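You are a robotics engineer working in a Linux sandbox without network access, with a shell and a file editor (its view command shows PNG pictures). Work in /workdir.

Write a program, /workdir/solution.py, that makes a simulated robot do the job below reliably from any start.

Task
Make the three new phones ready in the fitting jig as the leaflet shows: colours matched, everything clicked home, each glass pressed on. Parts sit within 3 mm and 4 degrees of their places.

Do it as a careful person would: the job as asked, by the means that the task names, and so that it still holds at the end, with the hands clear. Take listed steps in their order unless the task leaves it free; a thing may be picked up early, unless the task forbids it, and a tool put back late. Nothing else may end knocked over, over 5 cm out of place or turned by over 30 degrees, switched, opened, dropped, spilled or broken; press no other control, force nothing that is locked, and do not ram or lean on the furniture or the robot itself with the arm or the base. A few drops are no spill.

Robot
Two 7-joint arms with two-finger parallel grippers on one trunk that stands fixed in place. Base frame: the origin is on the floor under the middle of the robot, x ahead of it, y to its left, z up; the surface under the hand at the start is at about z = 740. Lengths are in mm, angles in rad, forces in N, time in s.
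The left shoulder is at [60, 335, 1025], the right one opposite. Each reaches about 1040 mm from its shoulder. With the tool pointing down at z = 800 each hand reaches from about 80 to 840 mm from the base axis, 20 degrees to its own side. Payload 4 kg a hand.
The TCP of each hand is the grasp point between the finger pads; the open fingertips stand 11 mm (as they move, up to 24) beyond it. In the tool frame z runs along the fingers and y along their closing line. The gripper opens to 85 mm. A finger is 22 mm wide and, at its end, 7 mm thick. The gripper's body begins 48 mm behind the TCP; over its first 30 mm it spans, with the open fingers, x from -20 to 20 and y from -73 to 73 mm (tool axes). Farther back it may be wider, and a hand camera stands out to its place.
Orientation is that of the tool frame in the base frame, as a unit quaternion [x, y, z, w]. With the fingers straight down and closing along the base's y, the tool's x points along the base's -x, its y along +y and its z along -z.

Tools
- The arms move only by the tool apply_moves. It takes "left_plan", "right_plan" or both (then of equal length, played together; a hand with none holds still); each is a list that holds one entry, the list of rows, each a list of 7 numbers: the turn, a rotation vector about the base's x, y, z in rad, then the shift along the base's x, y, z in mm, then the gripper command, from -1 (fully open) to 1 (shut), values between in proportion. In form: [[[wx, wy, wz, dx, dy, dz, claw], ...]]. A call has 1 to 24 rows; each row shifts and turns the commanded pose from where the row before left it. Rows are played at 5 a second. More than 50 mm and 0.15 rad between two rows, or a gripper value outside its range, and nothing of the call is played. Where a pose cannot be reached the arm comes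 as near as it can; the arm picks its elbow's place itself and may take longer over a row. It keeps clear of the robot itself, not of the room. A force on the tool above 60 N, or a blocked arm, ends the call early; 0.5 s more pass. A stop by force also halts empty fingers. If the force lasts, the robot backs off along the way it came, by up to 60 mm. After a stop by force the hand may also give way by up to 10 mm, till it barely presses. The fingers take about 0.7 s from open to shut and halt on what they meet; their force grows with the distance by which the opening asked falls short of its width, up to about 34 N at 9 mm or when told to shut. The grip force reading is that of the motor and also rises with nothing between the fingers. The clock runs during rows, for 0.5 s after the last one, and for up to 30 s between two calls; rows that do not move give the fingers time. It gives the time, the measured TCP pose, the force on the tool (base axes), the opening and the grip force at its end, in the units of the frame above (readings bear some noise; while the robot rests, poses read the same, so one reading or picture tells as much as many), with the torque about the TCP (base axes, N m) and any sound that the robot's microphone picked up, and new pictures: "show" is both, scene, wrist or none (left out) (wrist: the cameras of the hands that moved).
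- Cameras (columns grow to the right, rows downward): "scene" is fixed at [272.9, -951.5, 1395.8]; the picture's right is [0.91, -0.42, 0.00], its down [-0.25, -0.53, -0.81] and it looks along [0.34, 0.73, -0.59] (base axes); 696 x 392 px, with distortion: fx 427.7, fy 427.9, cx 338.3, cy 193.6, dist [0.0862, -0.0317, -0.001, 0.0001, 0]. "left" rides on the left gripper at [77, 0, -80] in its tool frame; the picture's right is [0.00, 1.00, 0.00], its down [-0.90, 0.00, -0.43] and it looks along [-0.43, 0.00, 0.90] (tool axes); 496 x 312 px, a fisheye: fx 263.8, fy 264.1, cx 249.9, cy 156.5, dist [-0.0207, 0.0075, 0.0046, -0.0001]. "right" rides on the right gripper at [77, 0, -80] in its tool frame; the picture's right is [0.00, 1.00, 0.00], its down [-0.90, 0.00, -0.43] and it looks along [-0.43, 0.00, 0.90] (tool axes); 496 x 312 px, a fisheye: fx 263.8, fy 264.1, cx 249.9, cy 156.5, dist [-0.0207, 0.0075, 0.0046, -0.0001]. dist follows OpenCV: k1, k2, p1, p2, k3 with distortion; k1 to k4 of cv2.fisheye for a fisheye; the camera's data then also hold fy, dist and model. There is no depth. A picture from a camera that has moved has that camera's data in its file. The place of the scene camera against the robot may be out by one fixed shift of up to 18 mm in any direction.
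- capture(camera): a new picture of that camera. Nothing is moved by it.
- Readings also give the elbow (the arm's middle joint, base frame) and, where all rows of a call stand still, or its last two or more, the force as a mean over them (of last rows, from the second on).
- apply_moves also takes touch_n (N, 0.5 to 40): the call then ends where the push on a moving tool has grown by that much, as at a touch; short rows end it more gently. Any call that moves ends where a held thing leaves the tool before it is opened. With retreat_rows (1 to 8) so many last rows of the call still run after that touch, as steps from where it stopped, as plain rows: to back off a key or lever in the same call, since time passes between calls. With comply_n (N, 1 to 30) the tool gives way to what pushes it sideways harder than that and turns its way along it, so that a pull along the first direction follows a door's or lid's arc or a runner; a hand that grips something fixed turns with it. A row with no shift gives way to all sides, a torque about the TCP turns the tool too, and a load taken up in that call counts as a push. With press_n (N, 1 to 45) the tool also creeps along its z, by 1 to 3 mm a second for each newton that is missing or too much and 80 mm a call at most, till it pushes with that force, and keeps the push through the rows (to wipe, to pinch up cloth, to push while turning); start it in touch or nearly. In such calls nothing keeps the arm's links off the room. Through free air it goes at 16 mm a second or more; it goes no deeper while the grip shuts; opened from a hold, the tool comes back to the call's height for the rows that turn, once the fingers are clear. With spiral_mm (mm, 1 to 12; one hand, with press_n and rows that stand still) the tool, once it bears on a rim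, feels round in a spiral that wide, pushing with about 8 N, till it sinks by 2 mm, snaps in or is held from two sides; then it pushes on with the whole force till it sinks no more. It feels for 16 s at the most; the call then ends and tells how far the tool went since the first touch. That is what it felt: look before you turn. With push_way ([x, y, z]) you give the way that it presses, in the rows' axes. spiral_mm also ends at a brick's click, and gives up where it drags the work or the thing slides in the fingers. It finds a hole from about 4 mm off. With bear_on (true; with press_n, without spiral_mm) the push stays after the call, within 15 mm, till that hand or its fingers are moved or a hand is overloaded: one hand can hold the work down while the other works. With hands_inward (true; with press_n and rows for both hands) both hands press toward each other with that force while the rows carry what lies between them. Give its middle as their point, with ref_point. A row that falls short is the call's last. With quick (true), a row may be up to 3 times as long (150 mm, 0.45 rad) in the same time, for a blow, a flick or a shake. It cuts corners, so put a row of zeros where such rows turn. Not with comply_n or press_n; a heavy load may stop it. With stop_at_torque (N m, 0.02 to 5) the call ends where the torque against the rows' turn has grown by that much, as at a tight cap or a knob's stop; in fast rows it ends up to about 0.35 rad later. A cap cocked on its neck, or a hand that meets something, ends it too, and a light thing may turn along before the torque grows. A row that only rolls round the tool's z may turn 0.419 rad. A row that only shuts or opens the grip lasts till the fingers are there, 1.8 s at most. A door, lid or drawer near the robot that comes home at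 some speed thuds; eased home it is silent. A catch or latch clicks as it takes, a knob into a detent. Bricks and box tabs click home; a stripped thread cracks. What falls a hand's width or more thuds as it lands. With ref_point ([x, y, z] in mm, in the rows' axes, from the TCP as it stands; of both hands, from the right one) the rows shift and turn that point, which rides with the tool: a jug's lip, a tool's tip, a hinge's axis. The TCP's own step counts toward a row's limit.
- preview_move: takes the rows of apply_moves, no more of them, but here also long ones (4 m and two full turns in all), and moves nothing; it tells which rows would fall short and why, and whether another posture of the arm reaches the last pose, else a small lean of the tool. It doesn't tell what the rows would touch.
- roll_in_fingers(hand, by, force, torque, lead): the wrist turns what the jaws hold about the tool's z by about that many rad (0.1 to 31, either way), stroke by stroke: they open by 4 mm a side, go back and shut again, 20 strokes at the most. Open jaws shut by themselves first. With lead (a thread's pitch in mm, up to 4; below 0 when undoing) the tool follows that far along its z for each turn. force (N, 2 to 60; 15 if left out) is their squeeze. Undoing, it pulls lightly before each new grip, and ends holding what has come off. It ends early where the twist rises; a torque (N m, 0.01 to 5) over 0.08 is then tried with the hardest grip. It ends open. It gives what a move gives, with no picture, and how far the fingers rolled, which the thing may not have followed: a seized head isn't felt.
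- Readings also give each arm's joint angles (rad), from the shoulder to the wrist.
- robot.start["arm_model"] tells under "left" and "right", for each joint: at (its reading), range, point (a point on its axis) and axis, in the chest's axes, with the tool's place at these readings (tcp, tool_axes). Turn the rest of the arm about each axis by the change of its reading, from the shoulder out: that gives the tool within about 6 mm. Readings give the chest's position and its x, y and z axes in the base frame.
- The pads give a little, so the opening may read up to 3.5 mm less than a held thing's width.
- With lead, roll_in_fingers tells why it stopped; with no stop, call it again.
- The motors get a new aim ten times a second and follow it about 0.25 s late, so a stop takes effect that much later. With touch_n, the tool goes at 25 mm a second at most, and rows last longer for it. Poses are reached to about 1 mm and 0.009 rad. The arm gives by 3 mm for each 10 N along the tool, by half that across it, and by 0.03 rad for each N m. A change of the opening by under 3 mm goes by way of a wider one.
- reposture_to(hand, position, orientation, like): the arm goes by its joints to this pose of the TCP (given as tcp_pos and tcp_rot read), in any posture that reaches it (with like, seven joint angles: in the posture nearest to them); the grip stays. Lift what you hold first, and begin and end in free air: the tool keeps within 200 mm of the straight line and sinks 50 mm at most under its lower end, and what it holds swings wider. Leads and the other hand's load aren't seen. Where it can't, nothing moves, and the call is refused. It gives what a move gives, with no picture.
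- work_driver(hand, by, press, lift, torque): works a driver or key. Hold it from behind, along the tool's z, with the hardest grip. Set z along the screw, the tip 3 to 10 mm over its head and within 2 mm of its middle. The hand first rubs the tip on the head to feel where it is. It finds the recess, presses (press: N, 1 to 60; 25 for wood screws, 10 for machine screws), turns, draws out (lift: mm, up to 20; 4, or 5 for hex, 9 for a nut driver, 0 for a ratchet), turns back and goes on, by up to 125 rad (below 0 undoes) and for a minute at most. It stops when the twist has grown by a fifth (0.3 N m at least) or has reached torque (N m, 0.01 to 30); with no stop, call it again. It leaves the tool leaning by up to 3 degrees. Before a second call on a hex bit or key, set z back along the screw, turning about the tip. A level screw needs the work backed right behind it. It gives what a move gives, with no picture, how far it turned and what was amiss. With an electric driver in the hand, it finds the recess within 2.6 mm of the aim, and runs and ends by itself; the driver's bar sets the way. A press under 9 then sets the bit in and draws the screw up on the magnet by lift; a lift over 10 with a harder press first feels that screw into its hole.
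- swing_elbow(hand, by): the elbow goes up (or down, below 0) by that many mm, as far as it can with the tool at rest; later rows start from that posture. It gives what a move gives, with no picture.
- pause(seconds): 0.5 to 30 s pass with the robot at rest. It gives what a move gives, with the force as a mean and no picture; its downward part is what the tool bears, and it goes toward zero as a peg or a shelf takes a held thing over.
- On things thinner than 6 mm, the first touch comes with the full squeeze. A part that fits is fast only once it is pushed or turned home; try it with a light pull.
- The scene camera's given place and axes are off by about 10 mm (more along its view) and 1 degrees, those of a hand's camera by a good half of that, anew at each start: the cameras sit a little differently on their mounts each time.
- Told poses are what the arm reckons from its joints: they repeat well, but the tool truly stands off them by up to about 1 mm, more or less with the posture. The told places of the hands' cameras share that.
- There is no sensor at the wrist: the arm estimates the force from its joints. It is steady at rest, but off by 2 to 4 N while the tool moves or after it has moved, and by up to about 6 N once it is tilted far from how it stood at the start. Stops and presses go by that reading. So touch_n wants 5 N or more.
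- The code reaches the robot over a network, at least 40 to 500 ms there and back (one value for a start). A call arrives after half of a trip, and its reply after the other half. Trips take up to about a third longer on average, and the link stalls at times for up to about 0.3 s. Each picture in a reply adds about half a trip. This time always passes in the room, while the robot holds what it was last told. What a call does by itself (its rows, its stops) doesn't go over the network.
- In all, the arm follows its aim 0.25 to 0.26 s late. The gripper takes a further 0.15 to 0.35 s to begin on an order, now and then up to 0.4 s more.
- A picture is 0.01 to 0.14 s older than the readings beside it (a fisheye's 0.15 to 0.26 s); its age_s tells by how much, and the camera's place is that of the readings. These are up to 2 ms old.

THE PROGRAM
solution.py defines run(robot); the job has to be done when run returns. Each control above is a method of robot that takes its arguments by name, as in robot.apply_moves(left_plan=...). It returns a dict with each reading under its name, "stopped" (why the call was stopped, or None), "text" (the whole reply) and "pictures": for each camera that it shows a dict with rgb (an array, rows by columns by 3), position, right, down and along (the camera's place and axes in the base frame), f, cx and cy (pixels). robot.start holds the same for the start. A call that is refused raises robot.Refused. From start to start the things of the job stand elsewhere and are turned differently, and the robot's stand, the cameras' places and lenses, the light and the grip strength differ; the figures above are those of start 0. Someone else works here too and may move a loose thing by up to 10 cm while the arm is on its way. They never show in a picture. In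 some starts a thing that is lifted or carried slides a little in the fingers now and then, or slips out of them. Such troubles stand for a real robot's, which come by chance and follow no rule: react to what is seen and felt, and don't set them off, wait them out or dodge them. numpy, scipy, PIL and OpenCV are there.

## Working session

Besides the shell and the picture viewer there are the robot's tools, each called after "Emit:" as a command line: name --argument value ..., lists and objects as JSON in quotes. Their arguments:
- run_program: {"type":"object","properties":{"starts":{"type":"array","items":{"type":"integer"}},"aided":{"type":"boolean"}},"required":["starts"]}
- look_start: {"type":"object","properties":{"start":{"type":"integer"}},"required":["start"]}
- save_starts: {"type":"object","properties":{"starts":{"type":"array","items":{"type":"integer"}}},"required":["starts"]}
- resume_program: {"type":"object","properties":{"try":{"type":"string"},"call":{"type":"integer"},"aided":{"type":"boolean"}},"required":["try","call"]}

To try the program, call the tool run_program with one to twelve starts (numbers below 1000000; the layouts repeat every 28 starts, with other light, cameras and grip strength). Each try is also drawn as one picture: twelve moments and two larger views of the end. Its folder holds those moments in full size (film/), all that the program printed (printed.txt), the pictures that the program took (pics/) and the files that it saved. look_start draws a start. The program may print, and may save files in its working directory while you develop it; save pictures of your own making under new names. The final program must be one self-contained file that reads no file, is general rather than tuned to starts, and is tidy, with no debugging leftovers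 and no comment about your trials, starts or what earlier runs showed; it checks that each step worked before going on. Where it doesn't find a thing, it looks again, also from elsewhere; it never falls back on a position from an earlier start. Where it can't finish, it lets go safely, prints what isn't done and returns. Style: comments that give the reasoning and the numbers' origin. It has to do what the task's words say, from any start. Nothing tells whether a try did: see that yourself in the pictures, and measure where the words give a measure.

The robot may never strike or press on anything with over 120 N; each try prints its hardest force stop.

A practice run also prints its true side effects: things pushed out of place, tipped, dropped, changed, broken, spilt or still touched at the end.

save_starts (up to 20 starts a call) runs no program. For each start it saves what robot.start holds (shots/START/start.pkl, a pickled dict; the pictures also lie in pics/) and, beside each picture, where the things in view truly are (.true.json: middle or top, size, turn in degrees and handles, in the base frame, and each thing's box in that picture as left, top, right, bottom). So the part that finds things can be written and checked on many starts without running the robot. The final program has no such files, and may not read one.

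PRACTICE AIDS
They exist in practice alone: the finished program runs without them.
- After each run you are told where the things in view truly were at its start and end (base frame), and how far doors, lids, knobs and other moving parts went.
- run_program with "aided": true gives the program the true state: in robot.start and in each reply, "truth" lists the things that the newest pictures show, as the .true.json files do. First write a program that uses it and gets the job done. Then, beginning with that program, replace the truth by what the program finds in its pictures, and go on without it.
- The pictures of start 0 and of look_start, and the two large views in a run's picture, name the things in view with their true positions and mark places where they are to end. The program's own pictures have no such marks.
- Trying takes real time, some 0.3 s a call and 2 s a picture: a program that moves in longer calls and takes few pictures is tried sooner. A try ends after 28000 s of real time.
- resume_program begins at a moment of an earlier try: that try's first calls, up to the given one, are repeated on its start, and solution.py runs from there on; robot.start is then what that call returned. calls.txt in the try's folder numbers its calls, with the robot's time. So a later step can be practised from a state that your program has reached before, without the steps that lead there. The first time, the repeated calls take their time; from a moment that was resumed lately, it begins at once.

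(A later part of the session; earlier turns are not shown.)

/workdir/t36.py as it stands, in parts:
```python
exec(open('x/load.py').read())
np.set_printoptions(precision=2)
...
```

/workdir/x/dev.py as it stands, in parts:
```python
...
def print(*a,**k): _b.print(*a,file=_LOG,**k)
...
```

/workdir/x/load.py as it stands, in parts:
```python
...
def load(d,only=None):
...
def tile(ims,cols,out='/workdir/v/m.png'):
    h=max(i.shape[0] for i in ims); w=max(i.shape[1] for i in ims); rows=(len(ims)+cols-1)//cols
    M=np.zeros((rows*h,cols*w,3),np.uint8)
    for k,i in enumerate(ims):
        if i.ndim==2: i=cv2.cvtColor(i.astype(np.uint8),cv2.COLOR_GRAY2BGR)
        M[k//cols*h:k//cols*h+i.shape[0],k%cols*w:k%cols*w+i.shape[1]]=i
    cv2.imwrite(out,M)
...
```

Emit:
run_program --starts '[140,146,41,157,158,50,63,39]'

```text
start 140: the program ran to its end; ended at 1117 s after 661 calls; force stops 0; side effects: none; picture: runs/032_start140/film.png
truly, at the start (base frame, mm): compact case middle [536.0, 108.0, 743.0], turned -93.0 degrees; screen glass middle [722.0, -382.0, 757.0], turned -91.0 degrees; compact case middle [542.0, 322.0, 743.0], turned -106.0 degrees; screen glass middle [721.0, -462.0, 757.0], turned -91.0 degrees; compact case middle [550.0, 192.0, 743.0], turned -92.0 degrees; screen glass middle [756.0, -567.0, 757.0], turned -71.0 degrees; compact phone middle [715.0, 288.0, 755.0], turned -91.0 degrees; front bumper middle [543.0, -374.0, 754.0], turned -112.0 degrees; strap button middle [594.0, 190.0, 749.0], turned -43.0 degrees; compact phone middle [713.0, 200.0, 755.0], turned -91.0 degrees; front bumper middle [509.0, -457.0, 754.0], turned -112.0 degrees; strap button middle [579.0, -292.0, 747.0], turned 164.0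 degrees; compact phone middle [712.0, 112.0, 755.0], turned -91.0 degrees; front bumper middle [475.0, -540.0, 754.0], turned -112.0 degrees; strap button middle [483.0, -225.0, 755.0], turned -146.0 degrees; hand strap middle [525.0, -216.0, 755.0]
truly, at the end (base frame, mm): compact case middle [580.0, -15.0, 755.0], turned -90.0 degrees; screen glass middle [572.0, -14.0, 771.0], turned 90.0 degrees; compact case middle [580.0, -115.0, 755.0], turned -90.0 degrees; screen glass middle [574.0, -115.0, 771.0], turned 90.0 degrees; compact case middle [579.0, -215.0, 755.0], turned -90.0 degrees; screen glass middle [572.0, -214.0, 771.0], turned -90.0 degrees; compact phone middle [572.0, -215.0, 758.0], turned -90.0 degrees; front bumper middle [573.0, -15.0, 762.0], turned -90.0 degrees; strap button middle [645.0, -3.0, 763.0], turned -77.0 degrees; compact phone middle [573.0, -114.0, 758.0], turned -90.0 degrees; front bumper middle [573.0, -114.0, 762.0], turned 90.0 degrees; strap button middle [645.0, -103.0, 763.0], turned -101.0 degrees; compact phone middle [573.0, -15.0, 758.0], turned -90.0 degrees; front bumper middle [572.0, -215.0, 762.0], turned 90.0 degrees; strap button middle [644.0, -202.0, 763.0], turned -75.0 degrees; bumper rest middle [509.0, -457.0, 745.0], turned -112.0 degrees

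start 146: the program ran to its end; ended at 1105 s after 649 calls; force stops 0; side effects: none; picture: runs/032_start146/film.png
truly, at the start (base frame, mm): compact case middle [440.0, 192.0, 743.0], turned -85.0 degrees; screen glass middle [712.0, -235.0, 757.0], turned -90.0 degrees; compact case middle [514.0, 418.0, 743.0], turned -80.0 degrees; screen glass middle [712.0, -315.0, 757.0], turned -90.0 degrees; compact case middle [436.0, 307.0, 743.0], turned -79.0 degrees; screen glass middle [730.0, -477.0, 749.0], turned 104.0 degrees; compact phone middle [710.0, 364.0, 755.0], turned -90.0 degrees; front bumper middle [504.0, -250.0, 754.0], turned -90.0 degrees; strap button middle [756.0, -137.0, 747.0], turned -91.0 degrees; compact phone middle [711.0, 276.0, 755.0], turned -90.0 degrees; front bumper middle [504.0, -340.0, 754.0], turned -90.0 degrees; strap button middle [754.0, -71.0, 750.0], turned -112.0 degrees; compact phone middle [711.0, 188.0, 755.0], turned -90.0 degrees; front bumper middle [505.0, -430.0, 754.0], turned -90.0 degrees; strap button middle [539.0, 225.0, 750.0], turned -159.0 degrees; hand strap middle [557.0, 177.0, 744.0]
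truly, at the end (base frame, mm): compact case middle [580.0, 85.0, 755.0], turned -90.0 degrees; screen glass middle [573.0, 85.0, 771.0], turned 90.0 degrees; compact case middle [580.0, -15.0, 755.0], turned -90.0 degrees; screen glass middle [573.0, -15.0, 771.0], turned 90.0 degrees; compact case middle [579.0, -115.0, 755.0], turned -90.0 degrees; screen glass middle [573.0, -115.0, 771.0], turned 90.0 degrees; compact phone middle [572.0, -115.0, 758.0], turned -90.0 degrees; front bumper middle [573.0, 85.0, 762.0], turned 89.0 degrees; strap button middle [645.0, 97.0, 763.0], turned -105.0 degrees; compact phone middle [573.0, -15.0, 758.0], turned -90.0 degrees; front bumper middle [573.0, -15.0, 762.0], turned 90.0 degrees; strap button middle [645.0, -3.0, 763.0], turned -107.0 degrees; compact phone middle [573.0, 85.0, 758.0], turned -90.0 degrees; front bumper middle [572.0, -115.0, 762.0], turned 90.0 degrees; strap button middle [644.0, -102.0, 763.0], turned -124.0 degrees; bumper rest middle [504.0, -340.0, 745.0], turned -90.0 degrees

start 41: the program ran to its end; ended at 1114 s after 580 calls; force stops 0; side effects: none; picture: runs/032_start41/film.png
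truly, at the start (base frame, mm): compact case middle [558.0, 198.0, 743.0], turned -90.0 degrees; screen glass middle [690.0, -213.0, 757.0], turned -89.0 degrees; compact case middle [501.0, 394.0, 743.0], turned -65.0 degrees; screen glass middle [686.0, -318.0, 757.0], turned 145.0 degrees; compact case middle [559.0, 285.0, 743.0], turned -90.0 degrees; screen glass middle [685.0, -477.0, 755.0], turned 169.0 degrees; compact phone middle [719.0, 378.0, 755.0], turned -91.0 degrees; front bumper middle [455.0, -258.0, 754.0], turned -77.0 degrees; strap button middle [878.0, -279.0, 750.0], turned -177.0 degrees; compact phone middle [717.0, 290.0, 755.0], turned -91.0 degrees; front bumper middle [475.0, -346.0, 754.0], turned -77.0 degrees; strap button middle [475.0, -122.0, 750.0], turned 42.0 degrees; compact phone middle [716.0, 202.0, 755.0], turned -91.0 degrees; front bumper middle [495.0, -433.0, 754.0], turned -77.0 degrees; strap button middle [411.0, 13.0, 750.0], turned 17.0 degrees; hand strap middle [441.0, -84.0, 744.0]
truly, at the end (base frame, mm): compact case middle [580.0, 85.0, 755.0], turned -90.0 degrees; screen glass middle [573.0, 85.0, 771.0], turned 90.0 degrees; compact case middle [580.0, -15.0, 755.0], turned -90.0 degrees; screen glass middle [573.0, -14.0, 771.0], turned 90.0 degrees; compact case middle [580.0, -114.0, 755.0], turned -90.0 degrees; screen glass middle [573.0, -114.0, 771.0], turned -90.0 degrees; compact phone middle [573.0, -114.0, 758.0], turned -90.0 degrees; front bumper middle [573.0, 85.0, 762.0], turned 90.0 degrees; strap button middle [645.0, 97.0, 763.0], turned -82.0 degrees; compact phone middle [572.0, -15.0, 758.0], turned -90.0 degrees; front bumper middle [572.0, -15.0, 762.0], turned -90.0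 degrees; strap button middle [644.0, -3.0, 763.0], turned -81.0 degrees; compact phone middle [573.0, 85.0, 758.0], turned -90.0 degrees; front bumper middle [573.0, -114.0, 762.0], turned -90.0 degrees; strap button middle [645.0, -102.0, 763.0], turned -89.0 degrees; bumper rest middle [475.0, -346.0, 745.0], turned -77.0 degrees

start 157: the program ran to its end; ended at 1217 s after 659 calls; force stops 0; side effects: none; picture: runs/032_start157/film.png
truly, at the start (base frame, mm): compact case middle [519.0, 145.0, 743.0], turned -90.0 degrees; screen glass middle [700.0, -316.0, 757.0], turned -91.0 degrees; compact case middle [505.0, 355.0, 743.0], turned -106.0 degrees; screen glass middle [699.0, -396.0, 757.0], turned -91.0 degrees; compact case middle [474.0, 237.0, 743.0], turned -100.0 degrees; screen glass middle [775.0, -493.0, 756.0], turned -87.0 degrees; compact phone middle [712.0, 323.0, 755.0], turned -90.0 degrees; front bumper middle [406.0, -263.0, 754.0], turned -68.0 degrees; strap button middle [619.0, 130.0, 750.0], turned 179.0 degrees; compact phone middle [712.0, 235.0, 755.0], turned -90.0 degrees; front bumper middle [440.0, -347.0, 754.0], turned -68.0 degrees; strap button middle [553.0, 141.0, 749.0], turned 76.0 degrees; compact phone middle [712.0, 147.0, 755.0], turned -90.0 degrees; front bumper middle [473.0, -430.0, 754.0], turned -68.0 degrees; strap button middle [555.0, 90.0, 755.0], turned 10.0 degrees; hand strap middle [555.0, 117.0, 750.0]
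truly, at the end (base frame, mm): compact case middle [580.0, 35.0, 755.0], turned -90.0 degrees; screen glass middle [573.0, 35.0, 771.0], turned 89.0 degrees; compact case middle [579.0, -65.0, 755.0], turned -91.0 degrees; screen glass middle [572.0, -65.0, 771.0], turned 89.0 degrees; compact case middle [580.0, -165.0, 755.0], turned -90.0 degrees; screen glass middle [573.0, -165.0, 771.0], turned -91.0 degrees; compact phone middle [572.0, -165.0, 758.0], turned -91.0 degrees; front bumper middle [573.0, 35.0, 762.0], turned -90.0 degrees; strap button middle [644.0, 47.0, 763.0], turned -77.0 degrees; compact phone middle [572.0, -65.0, 758.0], turned -90.0 degrees; front bumper middle [572.0, -65.0, 762.0], turned -90.0 degrees; strap button middle [644.0, -53.0, 763.0], turned -105.0 degrees; compact phone middle [573.0, 35.0, 758.0], turned -90.0 degrees; front bumper middle [572.0, -165.0, 762.0], turned -91.0 degrees; strap button middle [644.0, -153.0, 763.0], turned -76.0 degrees; bumper rest middle [440.0, -347.0, 745.0], turned -68.0 degrees

start 158: the program ran to its end; ended at 1090 s after 640 calls; force stops 0; side effects: none; picture: runs/032_start158/film.png
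truly, at the start (base frame, mm): compact case middle [611.0, 189.0, 743.0], turned -89.0 degrees; screen glass middle [745.0, -214.0, 758.0], turned -13.0 degrees; compact case middle [523.0, 393.0, 743.0], turned -97.0 degrees; screen glass middle [765.0, -335.0, 757.0], turned -90.0 degrees; compact case middle [588.0, 286.0, 743.0], turned -82.0 degrees; screen glass middle [830.0, -488.0, 749.0], turned -47.0 degrees; compact phone middle [758.0, 374.0, 755.0], turned -87.0 degrees; front bumper middle [568.0, -233.0, 754.0], turned -103.0 degrees; strap button middle [556.0, 173.0, 749.0], turned -138.0 degrees; compact phone middle [762.0, 286.0, 755.0], turned -87.0 degrees; front bumper middle [549.0, -321.0, 754.0], turned -103.0 degrees; strap button middle [769.0, 118.0, 747.0], turned -126.0 degrees; compact phone middle [766.0, 198.0, 755.0], turned -87.0 degrees; front bumper middle [529.0, -409.0, 754.0], turned -103.0 degrees; strap button middle [650.0, 251.0, 747.0], turned 88.0 degrees; hand strap middle [637.0, 211.0, 754.0]
truly, at the end (base frame, mm): compact case middle [629.0, 85.0, 755.0], turned -90.0 degrees; screen glass middle [622.0, 85.0, 771.0], turned -90.0 degrees; compact case middle [630.0, -15.0, 755.0], turned -90.0 degrees; screen glass middle [623.0, -15.0, 771.0], turned 90.0 degrees; compact case middle [628.0, -115.0, 755.0], turned -90.0 degrees; screen glass middle [621.0, -115.0, 771.0], turned 90.0 degrees; compact phone middle [621.0, -115.0, 758.0], turned -90.0 degrees; front bumper middle [622.0, 85.0, 762.0], turned -90.0 degrees; strap button middle [693.0, 97.0, 763.0], turned -81.0 degrees; compact phone middle [622.0, -15.0, 758.0], turned -89.0 degrees; front bumper middle [622.0, -15.0, 762.0], turned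 -89.0 degrees; strap button middle [694.0, -3.0, 763.0], turned -94.0 degrees; compact phone middle [622.0, 85.0, 758.0], turned -90.0 degrees; front bumper middle [621.0, -115.0, 762.0], turned 90.0 degrees; strap button middle [693.0, -103.0, 763.0], turned -107.0 degrees; bumper rest middle [549.0, -321.0, 745.0], turned -103.0 degrees

start 50: the program ran to its end; ended at 1028 s after 590 calls; force stops 0; side effects: none; picture: runs/032_start50/film.png
truly, at the start (base frame, mm): compact case middle [584.0, 153.0, 743.0], turned -92.0 degrees; screen glass middle [749.0, -269.0, 757.0], turned -88.0 degrees; compact case middle [551.0, 336.0, 743.0], turned -76.0 degrees; screen glass middle [752.0, -349.0, 757.0], turned -88.0 degrees; compact case middle [604.0, 235.0, 743.0], turned -90.0 degrees; screen glass middle [844.0, -475.0, 753.0], turned -36.0 degrees; compact phone middle [771.0, 321.0, 755.0], turned -93.0 degrees; front bumper middle [495.0, -279.0, 754.0], turned -78.0 degrees; strap button middle [591.0, 107.0, 750.0], turned 125.0 degrees; compact phone middle [765.0, 233.0, 755.0], turned -93.0 degrees; front bumper middle [513.0, -367.0, 754.0], turned -78.0 degrees; strap button middle [740.0, -190.0, 754.0], turned 52.0 degrees; compact phone middle [760.0, 145.0, 755.0], turned -93.0 degrees; front bumper middle [531.0, -455.0, 754.0], turned -78.0 degrees; strap button middle [665.0, 291.0, 750.0], turned 169.0 degrees; hand strap middle [595.0, 63.0, 754.0]
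truly, at the end (base frame, mm): compact case middle [630.0, 36.0, 755.0], turned -90.0 degrees; screen glass middle [624.0, 35.0, 771.0], turned 90.0 degrees; compact case middle [630.0, -65.0, 755.0], turned -90.0 degrees; screen glass middle [623.0, -64.0, 771.0], turned 90.0 degrees; compact case middle [630.0, -165.0, 755.0], turned -90.0 degrees; screen glass middle [622.0, -165.0, 771.0], turned 90.0 degrees; compact phone middle [622.0, -165.0, 758.0], turned -90.0 degrees; front bumper middle [623.0, 36.0, 762.0], turned 90.0 degrees; strap button middle [695.0, 48.0, 763.0], turned -92.0 degrees; compact phone middle [623.0, -65.0, 758.0], turned -90.0 degrees; front bumper middle [623.0, -65.0, 762.0], turned -90.0 degrees; strap button middle [695.0, -52.0, 763.0], turned -83.0 degrees; compact phone middle [623.0, 36.0, 758.0], turned -90.0 degrees; front bumper middle [622.0, -165.0, 762.0], turned -90.0 degrees; strap button middle [694.0, -153.0, 763.0], turned -86.0 degrees; bumper rest middle [513.0, -367.0, 745.0], turned -78.0 degrees

start 63: the program ran to its end; ended at 971 s after 574 calls; force stops 0; side effects: none; picture: runs/032_start63/film.png
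truly, at the start (base frame, mm): compact case middle [554.0, 143.0, 743.0], turned -88.0 degrees; screen glass middle [720.0, -280.0, 757.0], turned -91.0 degrees; compact case middle [534.0, 357.0, 743.0], turned -80.0 degrees; screen glass middle [728.0, -391.0, 757.0], turned 7.0 degrees; compact case middle [494.0, 247.0, 743.0], turned -80.0 degrees; screen glass middle [714.0, -507.0, 754.0], turned -106.0 degrees; compact phone middle [714.0, 357.0, 755.0], turned -92.0 degrees; front bumper middle [395.0, -215.0, 754.0], turned -70.0 degrees; strap button middle [431.0, -12.0, 750.0], turned -107.0 degrees; compact phone middle [711.0, 269.0, 755.0], turned -92.0 degrees; front bumper middle [427.0, -300.0, 754.0], turned -70.0 degrees; strap button middle [663.0, -183.0, 754.0], turned -35.0 degrees; compact phone middle [709.0, 181.0, 755.0], turned -92.0 degrees; front bumper middle [458.0, -384.0, 754.0], turned -70.0 degrees; strap button middle [380.0, 60.0, 750.0], turned -5.0 degrees; bumper rest middle [427.0, -300.0, 745.0], turned -70.0 degrees
truly, at the end (base frame, mm): compact case middle [580.0, 35.0, 755.0], turned -90.0 degrees; screen glass middle [572.0, 35.0, 771.0], turned 90.0 degrees; compact case middle [580.0, -65.0, 755.0], turned -90.0 degrees; screen glass middle [573.0, -64.0, 771.0], turned -89.0 degrees; compact case middle [579.0, -165.0, 755.0], turned -90.0 degrees; screen glass middle [572.0, -165.0, 771.0], turned 91.0 degrees; compact phone middle [572.0, -165.0, 758.0], turned -90.0 degrees; front bumper middle [572.0, 35.0, 762.0], turned -90.0 degrees; strap button middle [644.0, 47.0, 763.0], turned -97.0 degrees; compact phone middle [572.0, -65.0, 758.0], turned -90.0 degrees; front bumper middle [572.0, -65.0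, 762.0], turned 90.0 degrees; strap button middle [644.0, -52.0, 763.0], turned -85.0 degrees; compact phone middle [572.0, 35.0, 758.0], turned -90.0 degrees; front bumper middle [572.0, -165.0, 762.0], turned -89.0 degrees; strap button middle [644.0, -152.0, 763.0], turned -104.0 degrees; bumper rest middle [427.0, -300.0, 745.0], turned -70.0 degrees

start 39: the program ran to its end; ended at 960 s after 609 calls; force stops 0; side effects: none; picture: runs/032_start39/film.png
truly, at the start (base frame, mm): compact case middle [595.0, 135.0, 743.0], turned -85.0 degrees; screen glass middle [762.0, -257.0, 757.0], turned 79.0 degrees; compact case middle [535.0, 324.0, 743.0], turned -83.0 degrees; screen glass middle [745.0, -338.0, 757.0], turned -89.0 degrees; compact case middle [595.0, 223.0, 743.0], turned -89.0 degrees; screen glass middle [785.0, -458.0, 757.0], turned -98.0 degrees; compact phone middle [762.0, 323.0, 755.0], turned -90.0 degrees; front bumper middle [562.0, -272.0, 754.0], turned -112.0 degrees; strap button middle [716.0, -104.0, 750.0], turned -24.0 degrees; compact phone middle [762.0, 235.0, 755.0], turned -90.0 degrees; front bumper middle [528.0, -355.0, 754.0], turned -112.0 degrees; strap button middle [546.0, 97.0, 751.0], turned 171.0 degrees; compact phone middle [762.0, 147.0, 755.0], turned -90.0 degrees; front bumper middle [495.0, -439.0, 754.0], turned -112.0 degrees; strap button middle [491.0, -57.0, 750.0], turned 16.0 degrees; bumper rest middle [528.0, -355.0, 745.0], turned -112.0 degrees
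truly, at the end (base frame, mm): compact case middle [630.0, 35.0, 755.0], turned -90.0 degrees; screen glass middle [623.0, 36.0, 771.0], turned 91.0 degrees; compact case middle [630.0, -65.0, 755.0], turned -90.0 degrees; screen glass middle [623.0, -65.0, 771.0], turned 91.0 degrees; compact case middle [629.0, -165.0, 755.0], turned -90.0 degrees; screen glass middle [623.0, -165.0, 771.0], turned 90.0 degrees; compact phone middle [622.0, -165.0, 758.0], turned -90.0 degrees; front bumper middle [623.0, 35.0, 762.0], turned -90.0 degrees; strap button middle [695.0, 48.0, 763.0], turned -79.0 degrees; compact phone middle [623.0, -65.0, 758.0], turned -90.0 degrees; front bumper middle [623.0, -65.0, 762.0], turned -90.0 degrees; strap button middle [695.0, -53.0, 763.0], turned -90.0 degrees; compact phone middle [623.0, 35.0, 758.0], turned -90.0 degrees; front bumper middle [622.0, -165.0, 762.0], turned 90.0 degrees; strap button middle [694.0, -153.0, 763.0], turned -103.0 degrees; bumper rest middle [528.0, -355.0, 745.0], turned -112.0 degrees
```

```bash
cd /workdir; for s in 140 146 41 157 158 50 63 39; do echo "--- $s"; grep -E "Setback|thud|pop|CRASH|Not done|ready|END|no plan" runs/032_start$s/log.txt | cut -c1-170; done; ls runs/032_start140/film | tail -4
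python3 - <<'EOF'
from PIL import Image
import glob
im=Image.open('/workdir/runs/032_start140/film.png'); print(im.size)
EOF
```

```text
--- 140
Setback: the pin of the blue strap's button found no hole.
Setback: the blue strap's button had to be set upright first.
All three phones are ready.
END t 1117.0 pics 147 wall 2432 cpu 104
--- 146
Setback: the pin of the green strap's button found no hole.
Setback: the pin of the green strap's button found no hole.
All three phones are ready.
END t 1104.7 pics 137 wall 2466 cpu 98
--- 41
All three phones are ready.
END t 1114.3 pics 129 wall 2283 cpu 90
--- 157
   no plan
   no plan
Setback: the green case has moved.
All three phones are ready.
END t 1216.8 pics 144 wall 2588 cpu 103
--- 158
   no plan
   no plan
All three phones are ready.
END t 1090.2 pics 151 wall 2332 cpu 107
--- 50
   no plan
   no plan
Setback: the phone has moved.
All three phones are ready.
END t 1028.2 pics 139 wall 2192 cpu 108
--- 63
Setback: the left hand was stopped on its way (stopped in row 7 (left hand): the held thing left the tool; the commanded pose is now the measured one).
Setback: the right hand was stopped on its way (stopped in row 12 (right hand): the held thing left the tool; the commanded pose is now the measured one).
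All three phones are ready.
END t 970.9 pics 135 wall 2008 cpu 95
--- 39
Setback: the left hand was stopped on its way (stopped in row 10 (left hand): the held thing left the tool; the commanded pose is now the measured one).
Setback: the green case has moved.
Setback: the glass does not lie inside its bumper.
All three phones are ready.
END t 960.0 pics 139 wall 2109 cpu 101
08_637s.png
09_879s.png
10_981s.png
11_1117s.png
(1280, 1000)
```

View /workdir/runs/032_start146/film.png

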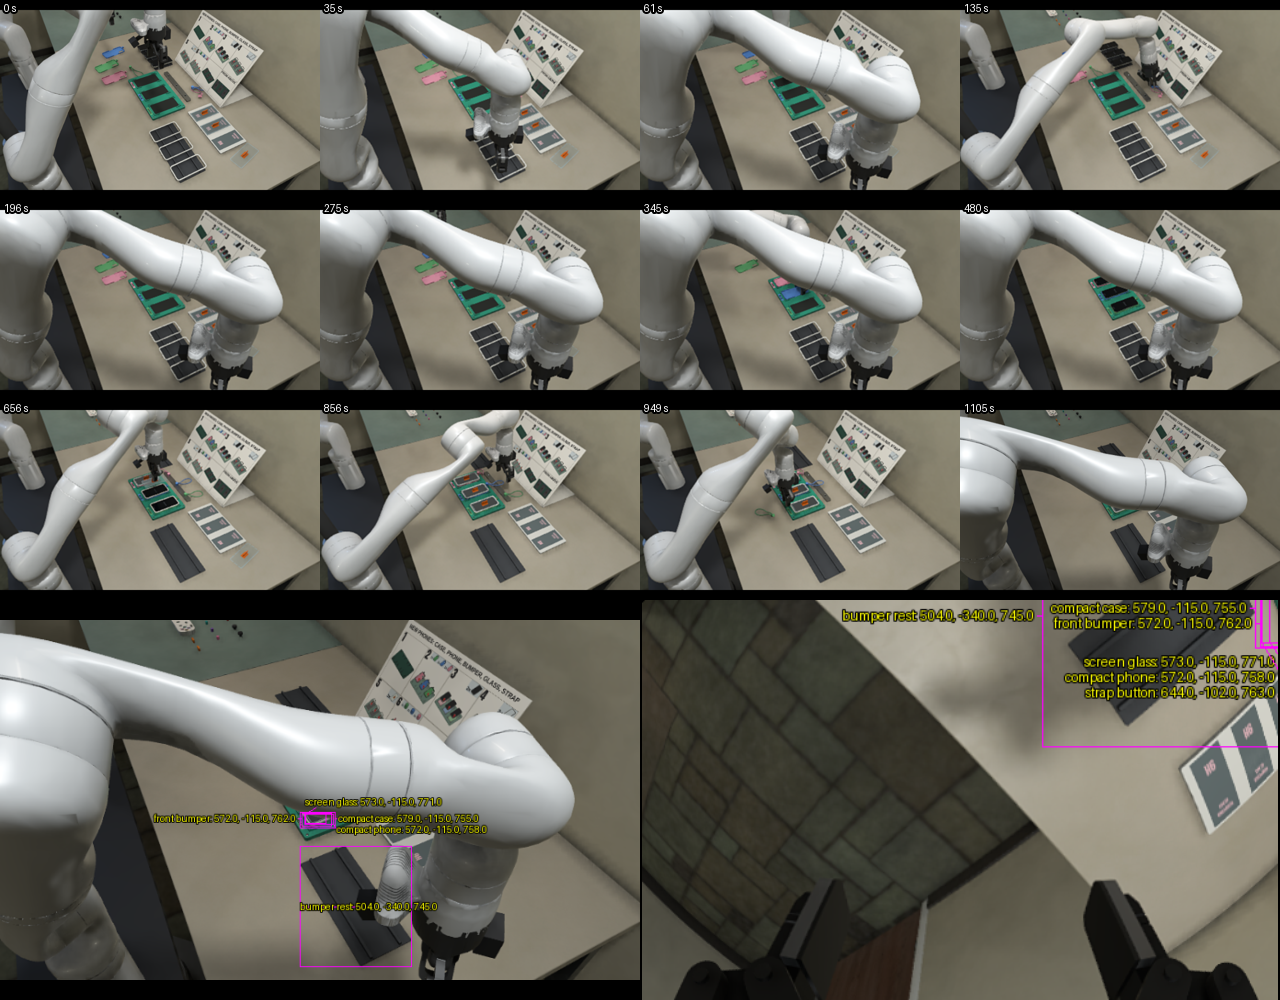

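```bash
cd /workdir && cat > t37.py <<'EOF'
exec(open('x/load.py').read())
ims=[]
for s in sys.argv[2:]:
    fs=sorted(glob.glob(f'runs/{sys.argv[1]}_start{s}/p[0-9]*.pkl'))
    x=pickle.load(open(fs[-2],'rb')); im=np.ascontiguousarray(x['pic']['rgb'][::-1,::-1,::-1])
    cv2.putText(im,s,(4,20),0,0.7,(0,255,255),2); ims.append(im)
tile(ims,3)
EOF
python3 t37.py 032 140 146 41 157 158 50 63 39
for s in 140 146; do echo "--- $s"; grep -v "stops so far" runs/032_start$s/log.txt | awk '/== pin/{f=1} f' | cut -c1-150 | head -90; done
```

```text
--- 140
== pink case -> pink t=267.6 pic 45
   p45 find True pink case [529.6 107.5 740. ] y-3.2 t0.0 
   stereo pink case [527.8 109.1 740. ] y-2.8 t0.0 
   took right w62.1 pitch 0 tool yaw -3 pink case [528.1 108.1 740. ] y-3.1 t0.0 
   p48 in hand [-0.6  0.2  0. ] [0.  0.  2.6] 
      >> r t 290.1 [545.6 -14.1 772. ] ['TOUCH']
   touch err [0.2 0.3 0.3] rot [ 2.  -4.  -0.7] F [-0.3, 0.2, 0.7]
      press 8.0 {} moved [-0.1 -0.3 -0.2] F [0.6, 0.8, 5.1]
   release [571.8 -14.3 752. ] y0.0 t0.3 F [0.6, 0.8, 5.1] w62.1->76.0 joints 0
   p49 misfit 1.2 goal [571.8 -14.2 752. ] y0.1 t0.0 pink case [573.  -14.9 752. ] y0.3 t0.0 
== blue case -> blue t=296.0 pic 50
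   p50 find True blue case [535.2 325.5 740. ] y-15.3 t0.0 
   stereo blue case [535.1 325.4 740. ] y-15.3 t0.0 
   took left w61.5 pitch 0 tool yaw 344 blue case [535.7 325.4 740. ] y-15.3 t0.0 
   p53 in hand [ 0.6 -0.1  0. ] [-0. -0.  1.] 
      >> l t 360.7 [ 545.  -114.3  771.9] ['TOUCH']
   touch err [-0.1 -0.3  0.2] rot [-2.  -0.   1.6] F [-1.3, 0.2, 1.3]
      press 8.0 {} moved [-0.3  0.2 -0.2] F [-0.9, -1.5, 3.6]
   release [ 572.3 -114.3  752.1] y0.1 t0.2 F [-0.9, -1.5, 3.6] w61.5->76.0 joints 0
   p54 misfit 1.1 goal [ 572.6 -114.1  752. ] y0.1 t0.0 blue case [ 573.8 -114.5  752. ] y0.2 t0.0 
== green case -> green t=366.3 pic 55
   p55 find True green case [542.  192.4 740. ] y-2.2 t0.0 
   stereo green case [542.1 192.3 740. ] y-2.1 t0.0 
   took right w61.5 pitch 0 tool yaw -3 green case [542.  192.2 740. ] y-2.1 t0.0 
   p58 in hand [ 0.5  0.5 -1.7] [ 0.3 12.1  0.3] 
   touch err [-0.6  0.2 -1.4] rot [-3.7  2.1  5. ] F [-1.2, 0.4, 4.3]
      press 8.0 {} moved [ 0.  -0.1 -0.2] F [-0.6, 0.2, 2.7]
   release [ 571.5 -214.1  750.3] y0.4 t0.2 F [-0.6, 0.2, 2.7] w61.5->76.0 joints 0
   p59 misfit 3.1 goal [ 572.1 -214.2  752. ] y0.1 t0.0 green case [ 573.9 -213.9  749.4] y0.0 t1.1 
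== phone -> pink t=404.0 pic 60
   p60 find True phone [713.2 113.2 751. ] y-1.1 t0.0 
   stereo phone [713.1 113.4 751. ] y-1.0 t0.0 
   took left w57.1 pitch 0 tool yaw -1 phone [711.2 112.6 751. ] y-1.2 t0.0 
   p63 in hand [0.6 0.3 0. ] [ 0.  -0.2  4.3] 
      >> l t 430.7 [572.2 -14.2 776.1] ['TOUCH']
   touch err [0.3 0.2 1.8] rot [-2.   3.8  2.9] F [-0.8, 0.6, 1.1]
      >> l t 432.3 [571.6 -14.2 774.7] ['heard: snap']
      press 22.0 {} moved [-0.8  0.2 -1.3] F [-0.5, 0.0, 6.5]
   release [572.1 -13.8 754. ] y0.2 t0.3 F [-0.5, 0.0, 6.5] w57.1->71.0 joints 1
   p64 misfit 0.4 goal [572.5 -14.1 753.5] y0.1 t0.0 phone [572.5 -14.2 753.5] y0.4 t0.0 
== phone -> blue t=437.6 pic 65
   p65 find True phone [713.8 200.8 751. ] y-1.0 t0.0 
   stereo phone [713.8 200.6 751. ] y-1.1 t0.0 
   took left w56.8 pitch 0 tool yaw -1 phone [713.9 200.8 751.1] y-1.0 t0.0 
   p68 in hand [-0.4  0.5 -0. ] [0.  0.  2.7] 
      >> l t 461.2 [ 573.6 -114.8  776.1] ['TOUCH']
   touch err [ 0.6 -0.3  1.8] rot [-2.   4.  -2.6] F [-0.5, 1.2, 1.1]
      >> l t 462.8 [ 572.9 -114.   774.9] ['heard: snap']
      press 22.0 {} moved [-1.1  1.  -1.1] F [-0.9, 1.7, 10.2]
   release [ 572.2 -113.4  754.2] y0.0 t0.3 F [-0.9, 1.7, 10.2] w56.8->71.0 joints 2
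   p69 misfit 0.8 goal [ 572.6 -114.1  753.5] y0.1 t0.0 phone [ 572.4 -113.3  753.5] y0.1 t0.0 
== phone -> green t=467.6 pic 70
   p70 find True phone [715.1 288.6 751. ] y-1.3 t0.0 
   stereo phone [715.3 288.6 751. ] y-1.1 t0.0 
   took left w56.8 pitch 12 tool yaw 179 phone [715.1 288.6 751.1] y-1.0 t0.0 
   p73 in hand [ 0.5 -0.1 -0. ] [-0. -0.  1.] 
      >> l t 495.3 [ 569.1 -214.   778.6] ['TOUCH']
   touch err [ 0.8 -0.   2.4] rot [ 2.4  1.7 -4.1] F [-0.4, 1.5, 0.1]
      >> l t 496.9 [ 568.2 -213.6  777.5] ['heard: snap']
      press 22.0 {} moved [-1.4  0.3 -1.1] F [0.2, -0.4, 11.0]
   release [ 572.4 -213.8  754.9] y-0.1 t0.5 F [0.2, -0.4, 11.0] w56.8->71.0 joints 3
   p74 misfit 0.9 goal [ 572.8 -214.1  753.5] y0.1 t0.0 phone [ 571.9 -213.9  753.5] y-0.3 t0.0 
== bumper -> pink t=501.6 pic 75
   p75 find True bumper [ 543.7 -373.5  751. ] y-22.4 t0.0 
   stereo bumper [ 543.6 -373.2  751.1] y-22.3 t0.0 
   took right w61.5 pitch 0 tool yaw -22 bumper [ 544.1 -373.5  751.1] y-22.3 t0.0 
   p78 in hand [-0.7 -0.2  0.1] [  0.7 -11.1  -1.1] 
      >> r t 532.0 [573.1 -13.7 775.3] ['heard: snap', 'TOUCH']
   touch err [0.3 0.3 0.2] rot [-5.3 -3.1 -4.4] F [0.1, 1.7, -0.8]
   release [572.2 -14.  759.2] y-0.2 t0.4 F [0.1, 1.7, -0.8] w61.5->76.0 joints 4
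   p79 misfit 0.5 goal [571.8 -14.2 759. ] y0.1 t0.0 bumper [571.8 -14.  759. ] y-0.2 t0.0 
== bumper -> blue t=534.5 pic 80
   p80 find True bumper [ 510.2 -456.1  751. ] y-22.4 t0.0 
   stereo bumper [ 510.1 -456.2  751. ] y-22.4 t0.0 
   took right w61.5 pitch 0 tool yaw -202 bumper [ 509.6 -456.5  751. ] y-22.3 t0.0 
   p83 in hand [ 0.3  0.  -0. ] [ 0.   0.2 -1.4] 
      >> r t 567.6 [ 572.5 -114.1  775.7] ['heard: snap', 'TOUCH']
   touch err [0.8 0.2 0.5] rot [ 2.  -5.8  5.2] F [-0.1, 0.7, 1.9]
   release [ 572.9 -114.   759.5] y0.4 t0.4 F [-0.1, 0.7, 1.9] w61.5->76.0 joints 5
   p84 misfit 0.7 goal [ 572.  -114.2  759. ] y0.1 t0.0 bumper [ 572.6 -113.9  759. ] y0.5 t0.0 
== bumper -> green t=570.2 pic 85
   p85 find True bumper [ 475.4 -539.9  751. ] y-22.2 t0.0 
   stereo bumper [ 475.6 -540.1  751. ] y-22.2 t0.0 
   took right w62.1 pitch 0 tool yaw -203 bumper [ 475.  -539.3  751.1] y-22.3 t0.0 
   p88 in hand [ 0.1 -0.4 -0.9] [-0.4 -8.2  3.2] 
      >> r t 602.6 [ 573.4 -214.3  778.7] ['TOUCH']
   touch err [ 1.3 -0.5  2.6] rot [3.6 3.8 1.8] F [-0.1, 2.1, 0.5]
      press 16.0 {} moved [-0.4  0.2 -1.3] F [-0.3, 1.4, 6.5]
   release [ 573.1 -214.4  760.3] y0.2 t0.4 F [-0.3, 1.4, 6.5] w62.1->76.0 joints 5
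   p89 misfit 1.8 goal [ 572.1 -214.2  759. ] y0.1 t0.0 bumper [ 573.9 -214.   759. ] y0.1 t0.0 
--- 146
== pink case -> pink t=286.7 pic 45
   p45 find True pink case [432.8 191.7 738.7] y5.8 t1.1 
   stereo pink case [432.  192.7 740. ] y5.6 t0.0 
   took right w61.9 pitch 0 tool yaw 5 pink case [432.5 191.7 740. ] y5.0 t0.0 
   p48 in hand [-0.1  0.6  0.8] [  0.2 -12.2  -4.9] 
      >> r t 309.8 [545.7  84.8 771. ] ['TOUCH']
   touch err [-0.1  0.  -0.2] rot [2.2 1.9 1.8] F [-0.2, -0.6, 0.2]
      press 8.0 {} moved [-0.1 -0.1  0. ] F [1.5, -0.2, 3.2]
   release [572.3  85.5 751.9] y0.1 t0.3 F [1.5, -0.2, 3.2] w61.9->76.0 joints 0
   p49 misfit 1.0 goal [572.4  85.5 752. ] y-0.0 t0.0 pink case [573.4  85.7 752. ] y0.1 t0.0 
== blue case -> blue t=315.4 pic 50
   p50 find True blue case [505.9 416.7 740. ] y9.8 t0.0 
   stereo blue case [505.8 416.8 740. ] y9.9 t0.0 
   took left w61.6 pitch 0 tool yaw 190 blue case [506.2 415.7 740. ] y9.9 t0.0 
   p53 in hand [0.3 0.1 0. ] [-0.   0.  -3.5] 
      >> l t 344.9 [597.5 -14.3 771.4] ['TOUCH']
   touch err [ 0.  -0.2 -0.3] rot [-4.  -2.   0.5] F [1.4, -2.8, 2.0]
      press 8.0 {} moved [-0.2  0.  -0.1] F [1.2, -2.4, 4.2]
   release [570.7 -14.4 751.5] y0.1 t0.3 F [1.2, -2.4, 4.2] w61.6->76.0 joints 0
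   p54 misfit 1.7 goal [570.8 -14.1 752. ] y0.1 t0.0 blue case [569.1 -14.4 752. ] y0.3 t0.0 
== green case -> green t=350.4 pic 55
   p55 find True green case [427.1 306.9 740. ] y11.6 t0.0 
   stereo green case [427.1 306.7 740. ] y11.4 t0.0 
   took left w61.9 pitch 4 tool yaw 12 green case [428.  307.5 740. ] y11.8 t0.0 
   p58 in hand [ 1.   0.3 -3.7] [-0.  23.  -9.7] 
   touch err [ 0.1 -0.3 -3. ] rot [4.4 1.  0.2] F [0.7, 0.6, 2.3]
      press 8.0 {} moved [-0.3  0.5 -1. ] F [0.3, -1.2, 5.4]
   release [ 570.9 -113.9  748.2] y0.1 t0.3 F [0.3, -1.2, 5.4] w61.9->76.0 joints 0
   p59 misfit 3.1 goal [ 571.  -114.1  752. ] y0.1 t0.0 green case [ 571.3 -112.8  749.2] y0.1 t1.7 
== phone -> pink t=382.1 pic 60
   p60 find True phone [710.4 189.1 751. ] y0.3 t0.0 
   stereo phone [710.2 188.7 751. ] y0.2 t0.0 
   took left w56.7 pitch 0 tool yaw 0 phone [710.2 189.2 751. ] y0.2 t0.0 
   p63 in hand [-0.3  1.2 -0. ] [ 0.   0.1 -0.1] 
      >> l t 404.7 [571.1  84.5 776.2] ['TOUCH']
   touch err [ 0.2 -0.2  1.9] rot [-2.   4.1 -4.1] F [0.7, -0.9, 2.1]
      >> l t 406.3 [570.6  84.6 774.5] ['heard: snap']
      press 22.0 {} moved [-0.9  0.1 -1.6] F [0.0, -0.7, 6.0]
   release [570.2  85.7 753.8] y-0.0 t0.8 F [0.0, -0.7, 6.0] w56.7->71.0 joints 1
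   p64 misfit 0.6 goal [570.6  85.9 753.5] y0.1 t0.0 phone [570.4  85.4 753.5] y0.2 t0.0 
== phone -> blue t=411.0 pic 65
   p65 find True phone [710.3 276.9 751. ] y0.4 t0.0 
   stereo phone [710.1 276.8 751. ] y0.3 t0.0 
   took left w56.7 pitch 0 tool yaw 0 phone [709.7 277.  751. ] y0.3 t0.0 
   p68 in hand [-0.7  1.4 -0. ] [0.  0.1 0.3] 
      >> l t 433.8 [572.  -15.7 776.2] ['TOUCH']
   touch err [ 0.5 -0.2  1.9] rot [2.  0.1 0.3] F [-0.6, -0.1, 1.2]
      >> l t 435.4 [571.5 -15.3 774.9] ['heard: snap']
      press 22.0 {} moved [-0.7  0.4 -1.2] F [0.8, 0.3, 9.5]
   release [570.9 -14.  754.2] y0.2 t0.8 F [0.8, 0.3, 9.5] w56.7->71.0 joints 2
   p69 misfit 0.3 goal [570.8 -14.1 753.5] y0.1 t0.0 phone [570.6 -14.  753.5] y0.3 t0.0 
== phone -> green t=440.3 pic 70
   p70 find True phone [708.9 364.5 751. ] y0.1 t0.0 
   stereo phone [708.8 364.6 751. ] y0.2 t0.0 
   took left w56.7 pitch 0 tool yaw 180 phone [708.6 364.3 751. ] y0.3 t0.0 
   p73 in hand [ 0.6 -0.   0. ] [ 0.   0.1 -0.3] 
      >> l t 468.3 [ 570.9 -114.4  775.6] ['TOUCH']
   touch err [ 0.5 -0.3  1.3] rot [-4.  -5.9 -0.3] F [1.3, 0.3, 0.2]
      >> l t 469.9 [ 570.6 -114.3  773.9] ['heard: snap']
      press 22.0 {} moved [-0.6  0.1 -1.6] F [0.1, -1.0, 9.6]
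   release [ 571.1 -114.6  753.2] y-0.0 t1.0 F [0.1, -1.0, 9.6] w56.7->71.0 joints 3
   p74 misfit 0.3 goal [ 571.  -114.1  753.5] y0.1 t0.0 phone [ 570.7 -114.2  753.5] y0.1 t0.0 
== bumper -> pink t=474.2 pic 75
   p75 find True bumper [ 504.1 -249.8  751. ] y0.1 t0.0 
   stereo bumper [ 504.  -249.8  751. ] y0.0 t0.0 
   took right w61.6 pitch 0 tool yaw -180 bumper [ 503.4 -249.7  751. ] y0.1 t0.0 
   p78 in hand [-0.4  0.6  0. ] [ 0.  -0.1  0.5] 
      >> r t 509.3 [573.   84.8 776.6] ['TOUCH']
   touch err [ 0.2 -0.1  1.4] rot [-2.  -0.1 -2.7] F [0.4, -0.8, 0.3]
      >> r t 510.9 [572.1  84.3 770.7] ['heard: snap']
      press 16.0 {} moved [-1.  -0.6 -5.8] F [2.6, 1.9, 5.7]
   release [571.6  84.9 754.6] y-0.1 t0.5 F [2.6, 1.9, 5.7] w61.6->76.0 joints 4
   p79 misfit 0.7 goal [572.4  85.5 759. ] y-0.0 t0.0 bumper [573.1  85.3 759. ] y-0.1 t0.0 
== bumper -> blue t=515.5 pic 80
   p80 find True bumper [ 504.3 -339.7  751. ] y0.1 t0.0 
   stereo bumper [ 504.3 -339.8  751. ] y0.2 t0.0 
   took right w61.9 pitch 0 tool yaw -180 bumper [ 503.9 -339.8  751. ] y0.1 t0.0 
   p83 in hand [-0.3  0.9 -0. ] [ 0.   0.  -4.9] 
      >> r t 546.4 [572.5 -15.4 775.7] ['heard: snap', 'TOUCH']
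   touch err [-0.1  0.   0.5] rot [ 2.  -2.   1.9] F [0.0, -0.4, 0.5]
   release [572.2 -14.5 759.5] y0.1 t0.2 F [0.0, -0.4, 0.5] w61.6->76.0 joints 5
   p84 misfit 0.6 goal [572.3 -14.5 759. ] y-0.0 t0.0 bumper [572.7 -14.9 759. ] y0.2 t0.0 
== bumper -> green t=548.9 pic 85
   p85 find True bumper [ 504.4 -429.3  751. ] y0.1 t0.0 
   stereo bumper [ 504.3 -429.5  751. ] y0.2 t0.0 
   took right w61.6 pitch 0 tool yaw -180 bumper [ 503.9 -429.7  751. ] y0.1 t0.0 
   p88 in hand [-1.3  1.3  0. ] [ 0.  -0.3 -3.1] 
      >> r t 580.3 [ 574.1 -115.6  775.6] ['heard: snap', 'TOUCH']
   touch err [0.5 0.2 0.4] rot [ 0.   1.7 -0.3] F [0.8, -0.3, -0.2]
   release [ 572.7 -114.3  759.4] y-0.1 t0.1 F [0.8, -0.3, -0.2] w61.6->76.0 joints 6
```

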